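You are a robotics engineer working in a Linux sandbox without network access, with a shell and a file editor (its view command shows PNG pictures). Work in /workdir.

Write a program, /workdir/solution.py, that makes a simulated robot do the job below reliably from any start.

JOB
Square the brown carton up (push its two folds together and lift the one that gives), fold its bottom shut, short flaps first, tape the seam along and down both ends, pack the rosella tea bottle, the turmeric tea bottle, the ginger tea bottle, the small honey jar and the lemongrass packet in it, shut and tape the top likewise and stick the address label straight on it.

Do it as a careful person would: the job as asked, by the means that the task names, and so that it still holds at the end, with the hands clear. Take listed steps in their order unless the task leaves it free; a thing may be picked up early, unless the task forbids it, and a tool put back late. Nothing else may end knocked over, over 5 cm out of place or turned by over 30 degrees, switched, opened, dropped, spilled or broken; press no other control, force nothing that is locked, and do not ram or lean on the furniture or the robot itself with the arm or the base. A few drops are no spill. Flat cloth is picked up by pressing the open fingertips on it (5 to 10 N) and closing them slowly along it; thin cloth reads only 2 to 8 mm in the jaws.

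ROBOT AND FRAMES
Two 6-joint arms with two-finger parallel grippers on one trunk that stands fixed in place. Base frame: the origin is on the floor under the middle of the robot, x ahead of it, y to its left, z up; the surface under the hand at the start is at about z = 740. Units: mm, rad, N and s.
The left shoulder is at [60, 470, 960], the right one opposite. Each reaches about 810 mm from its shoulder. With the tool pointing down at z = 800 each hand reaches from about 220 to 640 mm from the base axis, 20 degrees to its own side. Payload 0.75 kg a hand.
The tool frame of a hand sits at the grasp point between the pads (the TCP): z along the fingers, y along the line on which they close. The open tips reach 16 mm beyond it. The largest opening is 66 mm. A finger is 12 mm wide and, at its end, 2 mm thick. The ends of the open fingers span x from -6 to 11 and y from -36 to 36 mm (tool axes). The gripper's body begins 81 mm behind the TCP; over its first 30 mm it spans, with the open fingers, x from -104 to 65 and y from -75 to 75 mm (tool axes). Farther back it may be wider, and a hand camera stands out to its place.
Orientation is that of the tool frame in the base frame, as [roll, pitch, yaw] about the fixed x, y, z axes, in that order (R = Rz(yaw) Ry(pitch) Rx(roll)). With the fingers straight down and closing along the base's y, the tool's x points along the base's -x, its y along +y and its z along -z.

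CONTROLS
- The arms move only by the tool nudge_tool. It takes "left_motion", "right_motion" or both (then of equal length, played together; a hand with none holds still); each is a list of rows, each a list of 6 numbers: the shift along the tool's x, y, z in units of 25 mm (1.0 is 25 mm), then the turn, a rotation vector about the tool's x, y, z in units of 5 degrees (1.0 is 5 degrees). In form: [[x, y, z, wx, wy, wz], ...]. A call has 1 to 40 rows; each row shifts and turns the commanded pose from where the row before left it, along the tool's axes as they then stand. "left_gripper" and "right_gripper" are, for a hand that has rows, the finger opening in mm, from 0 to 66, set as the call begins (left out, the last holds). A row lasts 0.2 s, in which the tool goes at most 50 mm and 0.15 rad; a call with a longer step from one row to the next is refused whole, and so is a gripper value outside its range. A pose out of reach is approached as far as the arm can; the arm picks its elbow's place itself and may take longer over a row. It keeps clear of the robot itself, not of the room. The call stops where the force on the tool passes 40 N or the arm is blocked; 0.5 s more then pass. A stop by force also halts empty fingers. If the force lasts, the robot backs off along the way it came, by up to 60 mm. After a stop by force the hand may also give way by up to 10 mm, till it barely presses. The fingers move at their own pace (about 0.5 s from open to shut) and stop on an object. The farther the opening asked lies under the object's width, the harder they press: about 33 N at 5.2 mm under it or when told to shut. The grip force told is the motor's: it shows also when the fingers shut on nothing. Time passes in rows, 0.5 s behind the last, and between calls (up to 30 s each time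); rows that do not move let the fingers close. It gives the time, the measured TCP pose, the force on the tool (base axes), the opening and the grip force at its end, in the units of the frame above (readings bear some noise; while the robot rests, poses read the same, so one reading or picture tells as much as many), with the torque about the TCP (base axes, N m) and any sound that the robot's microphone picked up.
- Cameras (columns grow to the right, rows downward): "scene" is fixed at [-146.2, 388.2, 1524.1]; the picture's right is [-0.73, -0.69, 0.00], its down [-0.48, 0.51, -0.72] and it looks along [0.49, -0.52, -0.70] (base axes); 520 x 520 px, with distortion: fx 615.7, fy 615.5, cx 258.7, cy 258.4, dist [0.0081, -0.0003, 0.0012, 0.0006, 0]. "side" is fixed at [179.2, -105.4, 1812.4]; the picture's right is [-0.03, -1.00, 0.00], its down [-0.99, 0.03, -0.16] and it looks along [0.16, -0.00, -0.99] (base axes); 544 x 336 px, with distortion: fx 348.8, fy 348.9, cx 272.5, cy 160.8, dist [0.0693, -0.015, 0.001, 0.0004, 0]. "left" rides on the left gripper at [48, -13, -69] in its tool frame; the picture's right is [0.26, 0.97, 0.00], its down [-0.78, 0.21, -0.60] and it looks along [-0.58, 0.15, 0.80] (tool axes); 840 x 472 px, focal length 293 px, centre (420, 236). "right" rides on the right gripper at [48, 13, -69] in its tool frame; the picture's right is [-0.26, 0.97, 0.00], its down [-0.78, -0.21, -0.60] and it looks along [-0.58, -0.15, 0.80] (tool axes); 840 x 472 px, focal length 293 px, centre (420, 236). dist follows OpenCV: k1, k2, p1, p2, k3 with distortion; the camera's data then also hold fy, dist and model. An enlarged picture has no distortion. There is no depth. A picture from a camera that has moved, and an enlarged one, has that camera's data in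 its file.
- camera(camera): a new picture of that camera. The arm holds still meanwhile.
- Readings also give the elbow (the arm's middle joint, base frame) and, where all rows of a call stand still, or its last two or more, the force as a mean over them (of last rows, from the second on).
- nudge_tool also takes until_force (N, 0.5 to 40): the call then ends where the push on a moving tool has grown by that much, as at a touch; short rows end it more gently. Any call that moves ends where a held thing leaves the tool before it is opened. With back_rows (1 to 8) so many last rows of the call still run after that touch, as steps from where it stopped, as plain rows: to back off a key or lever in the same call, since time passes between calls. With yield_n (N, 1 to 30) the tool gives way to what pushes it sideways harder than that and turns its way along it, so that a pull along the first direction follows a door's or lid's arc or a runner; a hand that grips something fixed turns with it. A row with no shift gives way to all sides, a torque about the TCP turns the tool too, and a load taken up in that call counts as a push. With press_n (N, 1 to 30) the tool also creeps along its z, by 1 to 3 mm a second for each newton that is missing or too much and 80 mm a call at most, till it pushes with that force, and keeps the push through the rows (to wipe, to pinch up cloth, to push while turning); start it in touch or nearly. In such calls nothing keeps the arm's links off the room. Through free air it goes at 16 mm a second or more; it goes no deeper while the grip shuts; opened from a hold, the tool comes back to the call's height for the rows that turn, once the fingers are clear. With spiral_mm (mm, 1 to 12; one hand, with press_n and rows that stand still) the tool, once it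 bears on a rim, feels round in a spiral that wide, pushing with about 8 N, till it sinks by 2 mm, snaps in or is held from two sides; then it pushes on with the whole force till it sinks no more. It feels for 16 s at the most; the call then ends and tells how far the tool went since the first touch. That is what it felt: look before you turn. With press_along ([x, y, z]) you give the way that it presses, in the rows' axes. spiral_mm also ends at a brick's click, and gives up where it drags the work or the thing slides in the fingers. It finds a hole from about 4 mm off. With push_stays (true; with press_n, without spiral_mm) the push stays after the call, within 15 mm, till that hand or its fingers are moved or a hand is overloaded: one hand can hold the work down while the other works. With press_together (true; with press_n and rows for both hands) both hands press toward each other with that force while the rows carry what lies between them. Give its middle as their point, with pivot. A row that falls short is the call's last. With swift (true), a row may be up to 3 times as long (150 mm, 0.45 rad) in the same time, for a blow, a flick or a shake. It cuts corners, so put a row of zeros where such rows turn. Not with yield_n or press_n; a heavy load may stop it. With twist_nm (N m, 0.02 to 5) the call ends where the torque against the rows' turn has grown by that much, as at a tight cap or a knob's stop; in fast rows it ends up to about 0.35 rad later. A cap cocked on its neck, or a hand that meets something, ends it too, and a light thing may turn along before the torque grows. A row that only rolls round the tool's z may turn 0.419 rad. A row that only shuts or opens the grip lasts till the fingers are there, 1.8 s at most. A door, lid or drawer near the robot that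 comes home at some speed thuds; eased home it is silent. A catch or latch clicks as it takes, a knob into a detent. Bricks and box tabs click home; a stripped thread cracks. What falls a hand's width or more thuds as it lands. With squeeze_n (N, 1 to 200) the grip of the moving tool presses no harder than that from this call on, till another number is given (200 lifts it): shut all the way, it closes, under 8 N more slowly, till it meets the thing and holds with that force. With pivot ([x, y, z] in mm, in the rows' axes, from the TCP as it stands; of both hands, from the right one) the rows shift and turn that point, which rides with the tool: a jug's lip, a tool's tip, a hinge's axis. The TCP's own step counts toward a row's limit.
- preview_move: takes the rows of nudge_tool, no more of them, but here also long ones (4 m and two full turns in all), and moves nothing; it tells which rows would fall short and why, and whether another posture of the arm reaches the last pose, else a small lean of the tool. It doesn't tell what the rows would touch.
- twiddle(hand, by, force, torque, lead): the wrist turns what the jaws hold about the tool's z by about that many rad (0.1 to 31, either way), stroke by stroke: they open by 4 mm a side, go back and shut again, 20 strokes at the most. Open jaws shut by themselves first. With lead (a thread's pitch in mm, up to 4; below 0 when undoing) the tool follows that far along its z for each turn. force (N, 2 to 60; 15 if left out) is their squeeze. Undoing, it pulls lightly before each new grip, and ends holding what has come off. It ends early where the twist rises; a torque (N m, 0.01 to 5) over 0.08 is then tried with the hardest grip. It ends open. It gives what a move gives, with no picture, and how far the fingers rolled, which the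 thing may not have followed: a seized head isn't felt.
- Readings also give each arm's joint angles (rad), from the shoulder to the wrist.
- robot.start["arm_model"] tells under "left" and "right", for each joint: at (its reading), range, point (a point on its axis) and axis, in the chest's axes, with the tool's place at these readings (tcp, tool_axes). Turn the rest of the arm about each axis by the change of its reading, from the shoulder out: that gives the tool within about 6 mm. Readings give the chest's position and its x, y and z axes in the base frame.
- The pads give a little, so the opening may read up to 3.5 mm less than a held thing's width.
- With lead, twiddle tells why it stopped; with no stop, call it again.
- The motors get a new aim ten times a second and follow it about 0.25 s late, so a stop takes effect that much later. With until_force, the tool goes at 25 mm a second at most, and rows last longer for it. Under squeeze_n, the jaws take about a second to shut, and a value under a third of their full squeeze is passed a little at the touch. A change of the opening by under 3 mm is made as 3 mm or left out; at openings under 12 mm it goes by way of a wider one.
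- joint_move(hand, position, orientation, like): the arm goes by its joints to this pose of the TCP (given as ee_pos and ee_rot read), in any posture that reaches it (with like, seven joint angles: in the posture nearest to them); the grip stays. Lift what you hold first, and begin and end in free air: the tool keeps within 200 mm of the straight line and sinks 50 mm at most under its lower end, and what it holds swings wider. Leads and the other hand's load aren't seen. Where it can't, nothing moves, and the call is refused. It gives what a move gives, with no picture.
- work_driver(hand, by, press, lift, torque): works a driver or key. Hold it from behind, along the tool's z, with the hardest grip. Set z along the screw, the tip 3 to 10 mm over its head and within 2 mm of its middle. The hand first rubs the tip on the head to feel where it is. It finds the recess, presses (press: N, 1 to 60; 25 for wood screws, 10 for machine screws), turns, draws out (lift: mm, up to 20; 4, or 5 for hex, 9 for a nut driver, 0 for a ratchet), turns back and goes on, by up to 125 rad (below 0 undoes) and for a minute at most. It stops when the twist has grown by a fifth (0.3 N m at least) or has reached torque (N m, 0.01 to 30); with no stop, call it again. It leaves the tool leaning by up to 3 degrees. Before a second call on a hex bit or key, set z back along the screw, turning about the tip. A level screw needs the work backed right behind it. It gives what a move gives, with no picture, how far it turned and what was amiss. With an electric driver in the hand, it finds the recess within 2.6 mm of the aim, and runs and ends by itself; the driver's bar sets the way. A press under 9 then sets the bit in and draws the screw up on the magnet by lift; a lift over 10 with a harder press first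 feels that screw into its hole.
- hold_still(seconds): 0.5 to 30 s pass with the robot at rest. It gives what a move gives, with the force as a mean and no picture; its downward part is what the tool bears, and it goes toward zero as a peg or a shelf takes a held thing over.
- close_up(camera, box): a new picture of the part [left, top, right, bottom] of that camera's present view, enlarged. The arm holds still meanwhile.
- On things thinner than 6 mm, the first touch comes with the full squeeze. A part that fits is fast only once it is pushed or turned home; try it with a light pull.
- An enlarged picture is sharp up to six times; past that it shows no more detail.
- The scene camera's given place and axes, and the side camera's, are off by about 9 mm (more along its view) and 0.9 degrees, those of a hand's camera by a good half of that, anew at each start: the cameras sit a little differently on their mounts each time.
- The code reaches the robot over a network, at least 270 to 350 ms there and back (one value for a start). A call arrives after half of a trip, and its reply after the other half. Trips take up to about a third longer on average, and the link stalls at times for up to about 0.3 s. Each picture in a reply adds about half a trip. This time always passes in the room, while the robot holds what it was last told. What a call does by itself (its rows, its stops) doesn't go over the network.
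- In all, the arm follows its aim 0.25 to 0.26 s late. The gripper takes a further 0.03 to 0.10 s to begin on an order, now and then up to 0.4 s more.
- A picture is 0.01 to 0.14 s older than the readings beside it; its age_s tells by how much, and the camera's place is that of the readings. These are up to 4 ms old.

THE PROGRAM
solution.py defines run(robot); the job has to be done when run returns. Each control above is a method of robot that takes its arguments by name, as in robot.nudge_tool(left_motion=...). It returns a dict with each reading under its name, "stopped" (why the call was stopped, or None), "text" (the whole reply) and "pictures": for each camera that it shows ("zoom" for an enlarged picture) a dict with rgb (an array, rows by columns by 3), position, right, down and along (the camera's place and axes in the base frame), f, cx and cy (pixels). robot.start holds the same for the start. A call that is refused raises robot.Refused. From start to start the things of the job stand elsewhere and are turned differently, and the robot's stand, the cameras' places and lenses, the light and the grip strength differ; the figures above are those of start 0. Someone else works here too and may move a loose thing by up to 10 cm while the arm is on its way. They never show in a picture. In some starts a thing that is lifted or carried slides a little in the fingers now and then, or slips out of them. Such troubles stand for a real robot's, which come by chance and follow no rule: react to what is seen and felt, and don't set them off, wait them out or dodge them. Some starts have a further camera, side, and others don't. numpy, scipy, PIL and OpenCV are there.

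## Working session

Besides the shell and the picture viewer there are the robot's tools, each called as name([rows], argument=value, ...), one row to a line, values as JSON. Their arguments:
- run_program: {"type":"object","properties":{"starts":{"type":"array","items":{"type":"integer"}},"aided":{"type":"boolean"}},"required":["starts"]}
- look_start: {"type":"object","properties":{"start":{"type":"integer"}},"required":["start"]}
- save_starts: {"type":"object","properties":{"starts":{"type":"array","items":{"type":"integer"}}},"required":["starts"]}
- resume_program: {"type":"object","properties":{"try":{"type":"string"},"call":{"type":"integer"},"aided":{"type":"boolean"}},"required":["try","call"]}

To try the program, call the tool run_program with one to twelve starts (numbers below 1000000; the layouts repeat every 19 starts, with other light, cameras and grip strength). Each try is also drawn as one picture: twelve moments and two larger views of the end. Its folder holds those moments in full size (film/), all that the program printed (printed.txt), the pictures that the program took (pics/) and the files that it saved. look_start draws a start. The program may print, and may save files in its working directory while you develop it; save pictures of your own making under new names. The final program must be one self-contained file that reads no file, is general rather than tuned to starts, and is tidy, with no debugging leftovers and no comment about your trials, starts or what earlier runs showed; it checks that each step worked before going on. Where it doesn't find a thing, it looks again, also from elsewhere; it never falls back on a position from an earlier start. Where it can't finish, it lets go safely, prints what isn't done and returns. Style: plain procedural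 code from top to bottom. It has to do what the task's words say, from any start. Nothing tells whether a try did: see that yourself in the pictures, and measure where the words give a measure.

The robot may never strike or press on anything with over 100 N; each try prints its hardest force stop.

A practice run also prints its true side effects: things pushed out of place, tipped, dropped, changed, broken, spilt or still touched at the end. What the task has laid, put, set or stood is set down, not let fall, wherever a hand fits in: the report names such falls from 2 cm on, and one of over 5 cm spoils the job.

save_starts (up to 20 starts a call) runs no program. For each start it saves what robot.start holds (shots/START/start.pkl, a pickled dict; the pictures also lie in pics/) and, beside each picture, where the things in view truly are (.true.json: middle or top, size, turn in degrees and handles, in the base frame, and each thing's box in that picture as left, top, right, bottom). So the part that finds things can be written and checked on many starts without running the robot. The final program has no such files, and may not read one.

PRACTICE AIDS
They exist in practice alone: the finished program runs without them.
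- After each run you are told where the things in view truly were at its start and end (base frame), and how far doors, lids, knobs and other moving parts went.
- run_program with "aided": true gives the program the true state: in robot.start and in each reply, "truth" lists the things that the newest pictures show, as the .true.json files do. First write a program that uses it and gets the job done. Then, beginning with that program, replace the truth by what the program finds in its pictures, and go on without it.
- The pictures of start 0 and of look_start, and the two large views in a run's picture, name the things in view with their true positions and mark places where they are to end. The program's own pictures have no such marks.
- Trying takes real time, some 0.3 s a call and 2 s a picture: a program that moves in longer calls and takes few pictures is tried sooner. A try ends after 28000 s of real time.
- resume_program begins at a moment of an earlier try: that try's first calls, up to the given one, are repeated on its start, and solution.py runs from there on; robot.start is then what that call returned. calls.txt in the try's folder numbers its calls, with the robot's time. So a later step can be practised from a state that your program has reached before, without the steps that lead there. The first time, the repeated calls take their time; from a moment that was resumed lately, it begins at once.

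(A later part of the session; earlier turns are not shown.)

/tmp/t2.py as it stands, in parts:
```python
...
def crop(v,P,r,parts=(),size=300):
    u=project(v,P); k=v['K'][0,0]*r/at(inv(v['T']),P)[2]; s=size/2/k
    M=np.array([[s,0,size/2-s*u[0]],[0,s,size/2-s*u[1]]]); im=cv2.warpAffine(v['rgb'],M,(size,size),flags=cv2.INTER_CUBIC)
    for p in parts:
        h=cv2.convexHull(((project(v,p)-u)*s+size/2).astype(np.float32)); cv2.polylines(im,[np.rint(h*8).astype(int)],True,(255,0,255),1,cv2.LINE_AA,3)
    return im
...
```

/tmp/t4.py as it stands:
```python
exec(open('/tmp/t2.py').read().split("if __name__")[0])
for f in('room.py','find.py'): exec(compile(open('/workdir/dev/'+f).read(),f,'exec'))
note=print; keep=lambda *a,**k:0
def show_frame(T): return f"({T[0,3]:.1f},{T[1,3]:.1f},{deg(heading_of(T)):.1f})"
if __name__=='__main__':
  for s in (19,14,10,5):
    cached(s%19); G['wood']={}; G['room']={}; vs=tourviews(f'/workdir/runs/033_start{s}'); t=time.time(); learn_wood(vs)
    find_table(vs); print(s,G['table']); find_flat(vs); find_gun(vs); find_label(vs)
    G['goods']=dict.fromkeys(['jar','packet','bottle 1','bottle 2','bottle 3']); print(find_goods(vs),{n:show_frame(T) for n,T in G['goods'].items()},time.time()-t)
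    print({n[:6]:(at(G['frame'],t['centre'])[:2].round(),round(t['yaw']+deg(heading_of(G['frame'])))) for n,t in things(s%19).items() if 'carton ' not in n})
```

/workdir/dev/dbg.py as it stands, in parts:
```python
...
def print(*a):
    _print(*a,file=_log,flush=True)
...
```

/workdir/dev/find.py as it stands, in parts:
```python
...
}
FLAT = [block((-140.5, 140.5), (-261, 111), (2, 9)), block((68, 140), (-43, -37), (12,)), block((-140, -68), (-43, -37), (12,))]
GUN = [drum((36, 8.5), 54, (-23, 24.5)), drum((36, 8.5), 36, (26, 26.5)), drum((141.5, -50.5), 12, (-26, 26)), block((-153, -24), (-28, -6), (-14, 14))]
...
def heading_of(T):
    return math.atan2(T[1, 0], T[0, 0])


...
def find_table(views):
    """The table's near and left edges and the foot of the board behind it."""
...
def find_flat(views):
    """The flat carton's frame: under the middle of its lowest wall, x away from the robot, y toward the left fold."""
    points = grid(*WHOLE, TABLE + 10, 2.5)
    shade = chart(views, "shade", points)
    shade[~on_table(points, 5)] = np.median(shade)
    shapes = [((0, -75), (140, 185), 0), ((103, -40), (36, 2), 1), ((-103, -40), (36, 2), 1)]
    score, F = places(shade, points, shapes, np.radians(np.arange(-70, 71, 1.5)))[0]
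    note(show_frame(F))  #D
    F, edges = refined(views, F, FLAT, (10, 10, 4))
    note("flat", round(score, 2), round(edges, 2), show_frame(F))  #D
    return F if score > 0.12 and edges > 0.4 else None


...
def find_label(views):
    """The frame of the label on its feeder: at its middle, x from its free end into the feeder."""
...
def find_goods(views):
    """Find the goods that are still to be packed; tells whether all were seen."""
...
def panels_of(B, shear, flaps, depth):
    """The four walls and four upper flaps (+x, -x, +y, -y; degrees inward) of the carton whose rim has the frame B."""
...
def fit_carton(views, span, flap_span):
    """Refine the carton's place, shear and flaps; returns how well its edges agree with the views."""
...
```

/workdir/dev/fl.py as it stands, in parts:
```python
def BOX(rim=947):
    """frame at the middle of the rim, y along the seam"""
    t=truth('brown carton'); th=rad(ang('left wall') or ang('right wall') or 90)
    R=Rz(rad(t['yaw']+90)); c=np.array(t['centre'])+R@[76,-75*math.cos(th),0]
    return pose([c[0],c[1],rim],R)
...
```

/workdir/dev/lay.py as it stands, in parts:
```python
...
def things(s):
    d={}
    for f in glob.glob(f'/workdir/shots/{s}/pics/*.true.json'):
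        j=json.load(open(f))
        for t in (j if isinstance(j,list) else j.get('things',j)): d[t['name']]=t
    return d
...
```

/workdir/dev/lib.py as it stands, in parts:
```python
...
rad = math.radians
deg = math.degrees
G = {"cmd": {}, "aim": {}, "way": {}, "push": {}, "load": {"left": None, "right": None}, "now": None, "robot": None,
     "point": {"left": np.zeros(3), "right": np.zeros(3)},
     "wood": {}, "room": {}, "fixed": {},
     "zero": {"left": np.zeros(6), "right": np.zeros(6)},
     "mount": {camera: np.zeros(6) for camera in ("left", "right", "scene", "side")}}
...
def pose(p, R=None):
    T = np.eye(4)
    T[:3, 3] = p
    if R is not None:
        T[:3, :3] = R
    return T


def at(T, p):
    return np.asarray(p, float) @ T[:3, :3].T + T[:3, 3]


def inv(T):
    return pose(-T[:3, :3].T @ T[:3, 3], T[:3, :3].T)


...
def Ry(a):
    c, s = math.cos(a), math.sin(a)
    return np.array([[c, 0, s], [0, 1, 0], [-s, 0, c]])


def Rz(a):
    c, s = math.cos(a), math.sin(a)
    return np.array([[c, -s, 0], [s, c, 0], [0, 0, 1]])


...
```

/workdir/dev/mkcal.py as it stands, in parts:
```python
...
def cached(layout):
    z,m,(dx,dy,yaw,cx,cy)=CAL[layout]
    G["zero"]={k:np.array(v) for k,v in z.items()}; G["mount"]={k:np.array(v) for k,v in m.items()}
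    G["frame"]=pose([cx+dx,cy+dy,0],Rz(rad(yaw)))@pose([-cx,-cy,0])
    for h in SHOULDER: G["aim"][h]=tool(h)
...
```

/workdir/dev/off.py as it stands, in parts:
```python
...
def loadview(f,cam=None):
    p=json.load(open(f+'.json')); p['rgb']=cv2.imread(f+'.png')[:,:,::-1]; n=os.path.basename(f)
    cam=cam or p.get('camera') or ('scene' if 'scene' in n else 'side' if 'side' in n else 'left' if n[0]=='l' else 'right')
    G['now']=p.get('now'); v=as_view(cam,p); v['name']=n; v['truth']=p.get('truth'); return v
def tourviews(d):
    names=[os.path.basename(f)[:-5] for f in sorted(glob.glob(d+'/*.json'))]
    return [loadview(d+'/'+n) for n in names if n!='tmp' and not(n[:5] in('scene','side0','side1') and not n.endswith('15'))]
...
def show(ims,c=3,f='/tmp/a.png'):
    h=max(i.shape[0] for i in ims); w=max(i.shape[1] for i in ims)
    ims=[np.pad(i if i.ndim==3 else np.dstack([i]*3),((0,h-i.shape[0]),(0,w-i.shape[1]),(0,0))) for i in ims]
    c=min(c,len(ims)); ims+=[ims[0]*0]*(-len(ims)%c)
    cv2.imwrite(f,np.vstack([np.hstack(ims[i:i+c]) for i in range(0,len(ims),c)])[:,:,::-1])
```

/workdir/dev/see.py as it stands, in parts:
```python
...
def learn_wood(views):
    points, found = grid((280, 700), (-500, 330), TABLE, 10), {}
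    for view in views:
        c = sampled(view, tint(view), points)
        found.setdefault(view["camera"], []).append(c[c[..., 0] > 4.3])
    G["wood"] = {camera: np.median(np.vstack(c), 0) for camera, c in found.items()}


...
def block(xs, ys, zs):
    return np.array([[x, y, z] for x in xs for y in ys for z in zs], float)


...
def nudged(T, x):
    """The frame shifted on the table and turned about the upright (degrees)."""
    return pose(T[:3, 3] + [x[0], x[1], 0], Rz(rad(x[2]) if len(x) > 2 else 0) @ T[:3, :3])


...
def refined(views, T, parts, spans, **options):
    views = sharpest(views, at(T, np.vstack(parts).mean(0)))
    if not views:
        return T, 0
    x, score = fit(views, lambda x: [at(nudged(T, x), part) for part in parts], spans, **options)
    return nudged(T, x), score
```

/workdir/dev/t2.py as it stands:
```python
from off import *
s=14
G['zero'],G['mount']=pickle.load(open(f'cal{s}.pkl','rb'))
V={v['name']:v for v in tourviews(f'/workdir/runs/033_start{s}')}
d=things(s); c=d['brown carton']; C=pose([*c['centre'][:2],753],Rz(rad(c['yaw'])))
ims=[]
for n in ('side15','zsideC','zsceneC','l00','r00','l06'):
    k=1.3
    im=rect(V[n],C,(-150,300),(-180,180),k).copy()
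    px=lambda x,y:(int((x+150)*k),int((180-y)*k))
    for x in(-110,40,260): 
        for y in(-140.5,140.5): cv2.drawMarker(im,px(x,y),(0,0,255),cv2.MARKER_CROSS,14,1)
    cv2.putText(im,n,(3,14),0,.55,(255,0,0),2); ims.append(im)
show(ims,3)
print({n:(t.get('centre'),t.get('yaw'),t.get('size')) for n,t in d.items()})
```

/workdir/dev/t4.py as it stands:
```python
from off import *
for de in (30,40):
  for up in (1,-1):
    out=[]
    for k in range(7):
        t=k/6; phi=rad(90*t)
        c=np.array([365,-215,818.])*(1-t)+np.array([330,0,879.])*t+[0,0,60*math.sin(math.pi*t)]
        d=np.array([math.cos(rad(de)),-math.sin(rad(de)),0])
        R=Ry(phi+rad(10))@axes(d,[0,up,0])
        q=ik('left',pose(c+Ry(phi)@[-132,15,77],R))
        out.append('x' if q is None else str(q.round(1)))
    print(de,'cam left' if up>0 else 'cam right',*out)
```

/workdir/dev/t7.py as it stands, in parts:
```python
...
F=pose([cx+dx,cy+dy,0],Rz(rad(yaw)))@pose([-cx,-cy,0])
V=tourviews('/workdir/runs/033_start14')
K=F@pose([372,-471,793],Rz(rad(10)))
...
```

View /tmp/a.png

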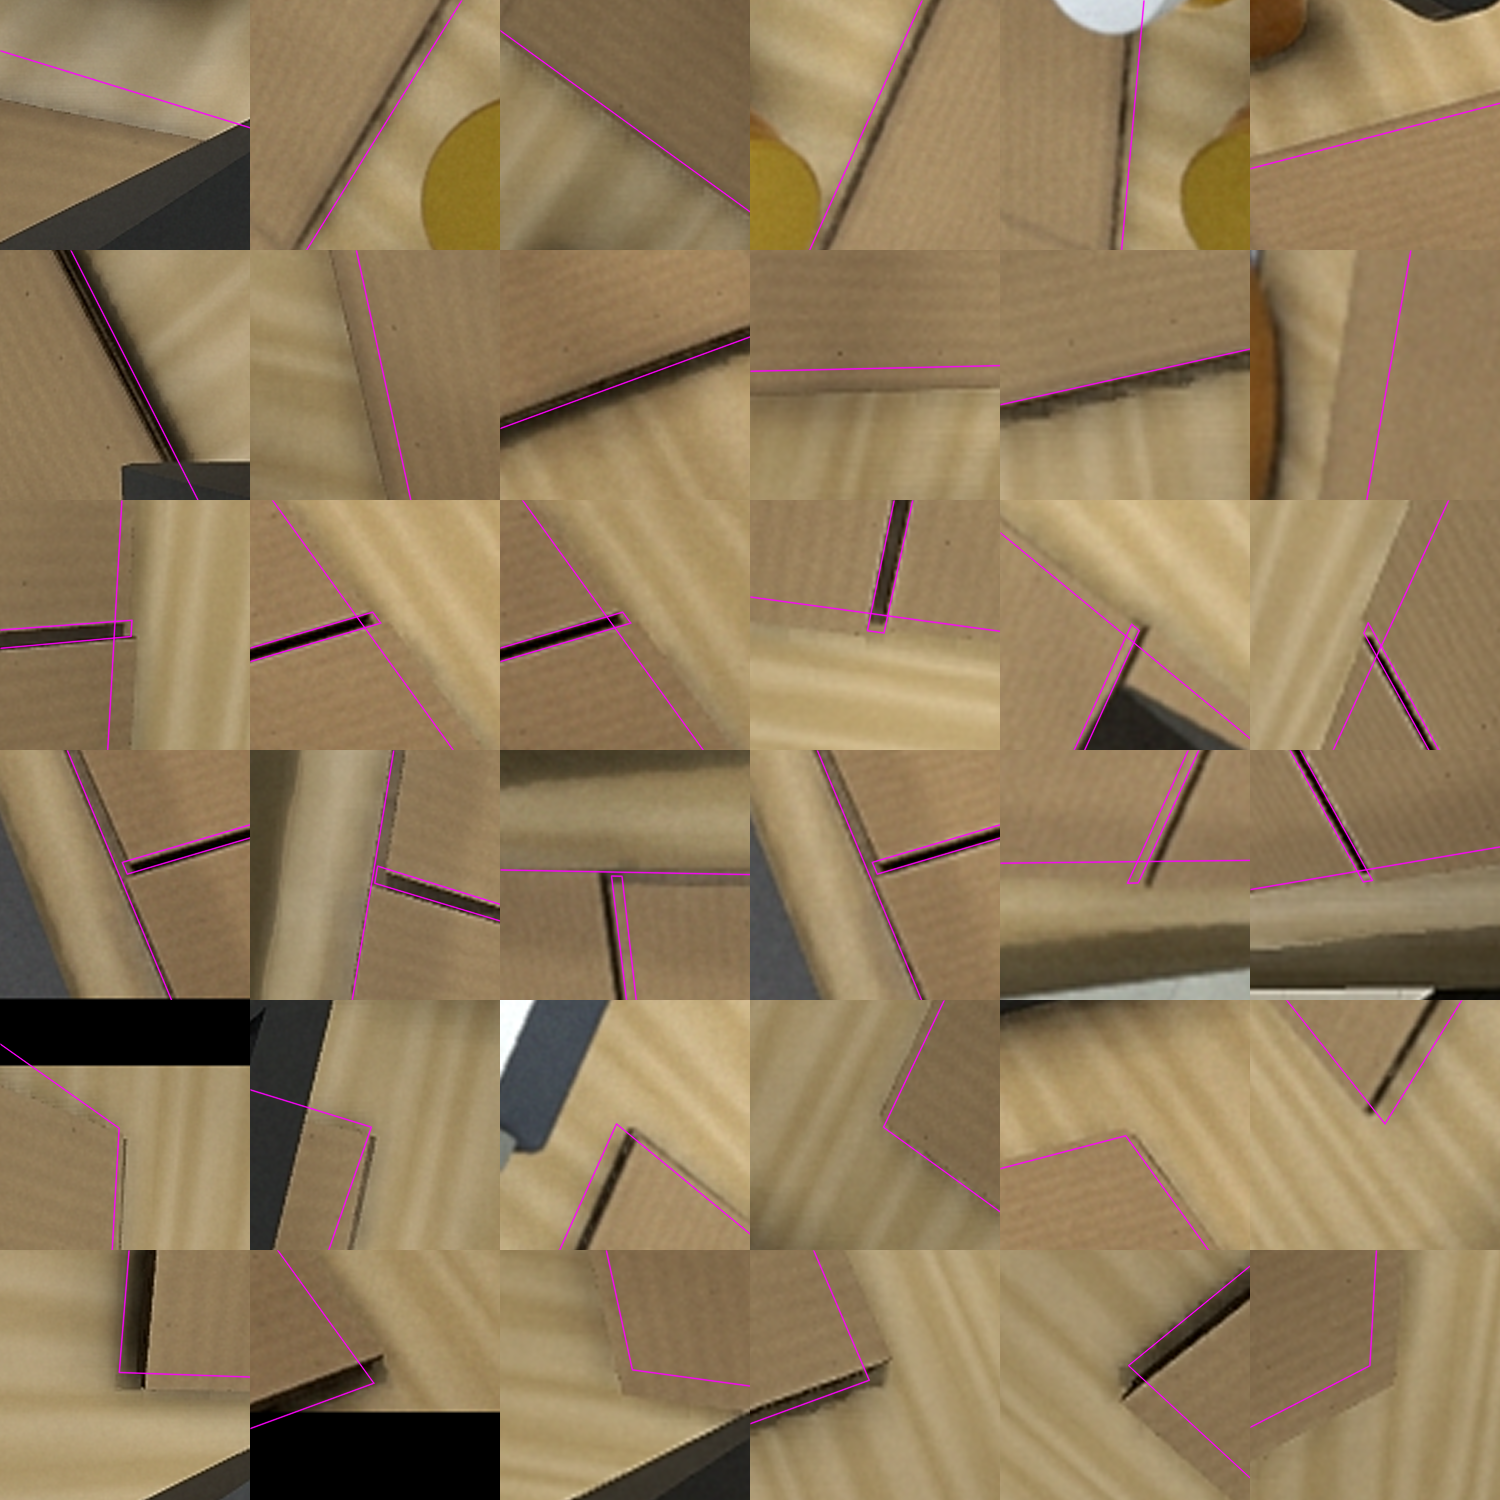

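```bash
cd /workdir/dev; cat > /tmp/t5.py <<'E'
exec(open('/tmp/t4.py').read().split("if __name__=='__main__':\n  for s")[0])
def frame_fit(pairs):
    a,b=np.array([p[0] for p in pairs]),np.array([p[1] for p in pairs]); A,B=a-a.mean(0),b-b.mean(0)
    t=math.atan2((A[:,0]*B[:,1]-A[:,1]*B[:,0]).sum(),(A*B).sum()); return pose([*b.mean(0),0],Rz(t))@pose([*-a.mean(0),0])
for s in (19,14,10,5):
    cached(s%19); G['wood']={}; G['room']={}; vs=tourviews(f'/workdir/runs/033_start{s}'); learn_wood(vs); note=lambda *a:0
    find_table(vs); G['goods']=dict.fromkeys(['jar','packet','bottle 1','bottle 2','bottle 3']); find_goods(vs); L=find_label(vs); tr=things(s%19)
    mine=np.array([T[:2,3] for T in G['goods'].values()]+[L[:2,3]])
    pairs=[(np.array(t['centre'][:2],float),mine[np.linalg.norm(mine-t['centre'][:2],axis=1).argmin()]) for n,t in tr.items() if any(w in n for w in('bottle','jar','packet','address'))]
    Fr=frame_fit(pairs); print(s,'resid',[round(float(np.linalg.norm(at(Fr,[*a,0])[:2]-b)),1) for a,b in pairs])
    t=tr['brown carton']; F=Fr@pose([*t['centre'][:2],740],Rz(rad(t['yaw']+90))); F0=nudged(F,[5,-4,1.5])
    slots=[block((67,139),(-42.2,-37.8),(11.5,)),block((-139,-67),(-42.2,-37.8),(11.5,))]
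    out=[block((-141.5,141.5),(-259,107.5),(3,10))]
    for n,parts,dark in(('slots',slots,True),('slots',slots,False),('out',out,False),('both',out+slots,False),('both',out+slots,True)):
        T,sc=refined(vs,F0,parts,(10,10,4),dark=dark); print('  ',n,dark,show_frame(inv(F)@T),round(sc,2))
E
python3 /tmp/t5.py
```

```text
19 resid [0.3, 0.6, 0.4, 0.1, 0.4, 0.0]
   slots True (0.3,1.0,0.0) 0.72
   slots False (0.3,1.0,0.1) 0.81
   out False (-0.7,-2.7,1.6) 0.38
   both False (-1.0,-1.3,1.3) 0.45
   both True (-0.9,-1.2,1.2) 0.4
14 resid [0.4, 0.2, 0.5, 0.4, 0.4, 0.1]
   slots True (-0.2,1.1,-0.0) 0.75
   slots False (-0.2,1.1,-0.0) 0.84
   out False (0.7,2.0,0.2) 0.42
   both False (0.5,1.4,0.2) 0.51
   both True (0.5,1.3,0.2) 0.45
10 resid [0.6, 0.6, 0.5, 0.4, 0.8, 0.7]
   slots True (0.3,-1.4,0.7) 0.71
   slots False (0.2,-1.4,0.6) 0.81
   out False (-0.2,-3.9,1.4) 0.44
   both False (1.2,-1.5,1.0) 0.52
   both True (1.1,-1.4,0.9) 0.48
5 resid [0.6, 0.4, 0.4, 0.0, 0.3, 0.7]
   slots True (-0.7,1.7,0.0) 0.7
   slots False (-0.1,1.7,0.1) 0.83
   out False (-3.1,0.0,1.7) 0.42
   both False (-1.8,1.2,0.6) 0.51
   both True (-2.1,1.2,0.6) 0.43
```

```bash
cd /workdir/dev; python3 - <<'E'
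p='/workdir/dev/find.py'; s=open(p).read()
s=s.replace('''FLAT = [block((-140.5, 140.5), (-261, 111), (2, 9)), block((68, 140), (-43, -37), (12,)), block((-140, -68), (-43, -37), (12,))]''','''SLOTS = [block(xs, (-41.2, -36.8), (11.5,)) for xs in ((67, 139), (-139, -67))]''')
s=s.replace("    note(show_frame(F))  #D\n    F, edges = refined(views, F, FLAT, (10, 10, 4))","    F, edges = refined(views, F, SLOTS, (15, 8, 4))").replace("score > 0.12 and edges > 0.4","score > 0.1 and edges > 0.55")
open(p,'w').write(s)
E
for r in 043 044 046 047 054 057 058 059 061; do echo $r $(ls ../runs/${r}_start14/*.png | xargs -n1 basename | tr '\n' ' '); done
cat > /tmp/t6.py <<'E'
exec(open('/tmp/t4.py').read().split("if __name__=='__main__':\n  for s")[0])
cached(14); G['wood']={}; G['room']={}; learn_wood(tourviews('/workdir/runs/033_start14'))
def true_carton(tr,state):
    d={t['name']:t for t in tr}; c=d['brown carton']; g=lambda n:(d.get('brown carton '+n) or {}).get('now')
    th=g('left wall') or g('right wall') or 90; R=Rz(rad(c['yaw']+90)); p=np.array(c['centre'],float)
    if state=='lying': B=pose(p+R@[-65.5,-75*math.cos(rad(th)),76.5],R@Ry(-math.pi/2)); depth=207
    elif state=='stilts': q=p+R@[76.5,-75*math.cos(rad(th)),0]; B=pose([*q[:2],947],R); depth=207
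    return G['frame']@B,th-90,depth,[g(n+' bottom flap') for n in('back','front','left','right')]
ims=[]
for f,state in (('043_start14/z1','lying'),('043_start14/z11','stilts'),('046_start14/z4','stilts'),('047_start14/z7','stilts'),('047_start14/z8','stilts'),('054_start14/i3','stilts')):
    try: v=loadview('/workdir/runs/'+f); B,sh,depth,fl=true_carton(v['truth'],state)
    except Exception as e: print(f,repr(e)); continue
    G['carton']=dict(B=nudged(B,[8,-6,3]),shear=0,flaps=[(a or 0)+8 for a in fl],depth=depth); t=time.time()
    sc=fit_carton([v],15,20); c=G['carton']; print(f,round(sc,2),(c['B'][:2,3]-B[:2,3]),'yaw',round(deg(heading_of(c['B']@inv(B))),1),'shear',round(c['shear'],1),sh,c['flaps'],fl,round(time.time()-t,1))
    ims.append(crop(v,at(B,[0,0,-60]),200,panels_of(**c),500))
show(ims,3)
E
python3 /tmp/t6.py
```

```text
043 film.png ha0.png ha66.png hb0.png hb66.png tmp.png z1.png z11.png
044 film.png tmp.png z2.png z3.png z4.png
046 film.png tmp.png z1.png z2.png z4.png
047 film.png g1.png tmp.png z5.png z6.png z7.png z8.png zg.png
054 film.png i3.png tmp.png
057 film.png tmp.png z1.png z2.png z3_000.png z3_060.png z3_120.png z4.png z5.png
058 film.png tmp.png
059 end.png film.png p_ging.png p_lemo.png p_rose.png p_smal.png p_turm.png s1.png s2.png s3.png tmp.png z9.png
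061 film.png p_ging.png p_lemo.png p_rose.png p_turm.png s1.png s2.png s3.png tmp.png
043_start14/z1 0.45 [-0.91  1.16] yaw -0.4 shear -1.6 -4.5 [-0.8   8.    1.47  8.  ] [0.0, None, 0.0, None] 0.2
043_start14/z11 0.5 [ 1.59 -0.23] yaw -0.3 shear -2.9 -7.099999999999994 [-0.9   3.    3.02  0.21] [-1.3, 0.0, -0.0, 0.0] 0.2
046_start14/z4 0.52 [ 1.76 -0.72] yaw -0.6 shear -0.4 -2.5999999999999943 [ -1.19  -2.69 101.   105.38] [-1.4, -1.4, 98.7, 99.3] 0.2
047_start14/z7 0.57 [ 2.39 -1.51] yaw -0.9 shear 0.3 -2.4000000000000057 [ 47.39  69.44  91.1  100.3 ] [47.9, 47.5, 91.1, 92.3] 0.2
047_start14/z8 0.54 [ 1.34 -0.67] yaw -1.0 shear 0.2 -2.5999999999999943 [90.01 93.07 91.05 93.44] [90.4, 90.3, 91.1, 92.3] 0.2
054_start14/i3 0.54 [ 1.89 -0.37] yaw -0.2 shear -0.7 -2.5999999999999943 [104.09 111.29 101.07  83.82] [90.4, 90.3, 91.1, 92.3] 0.2
```

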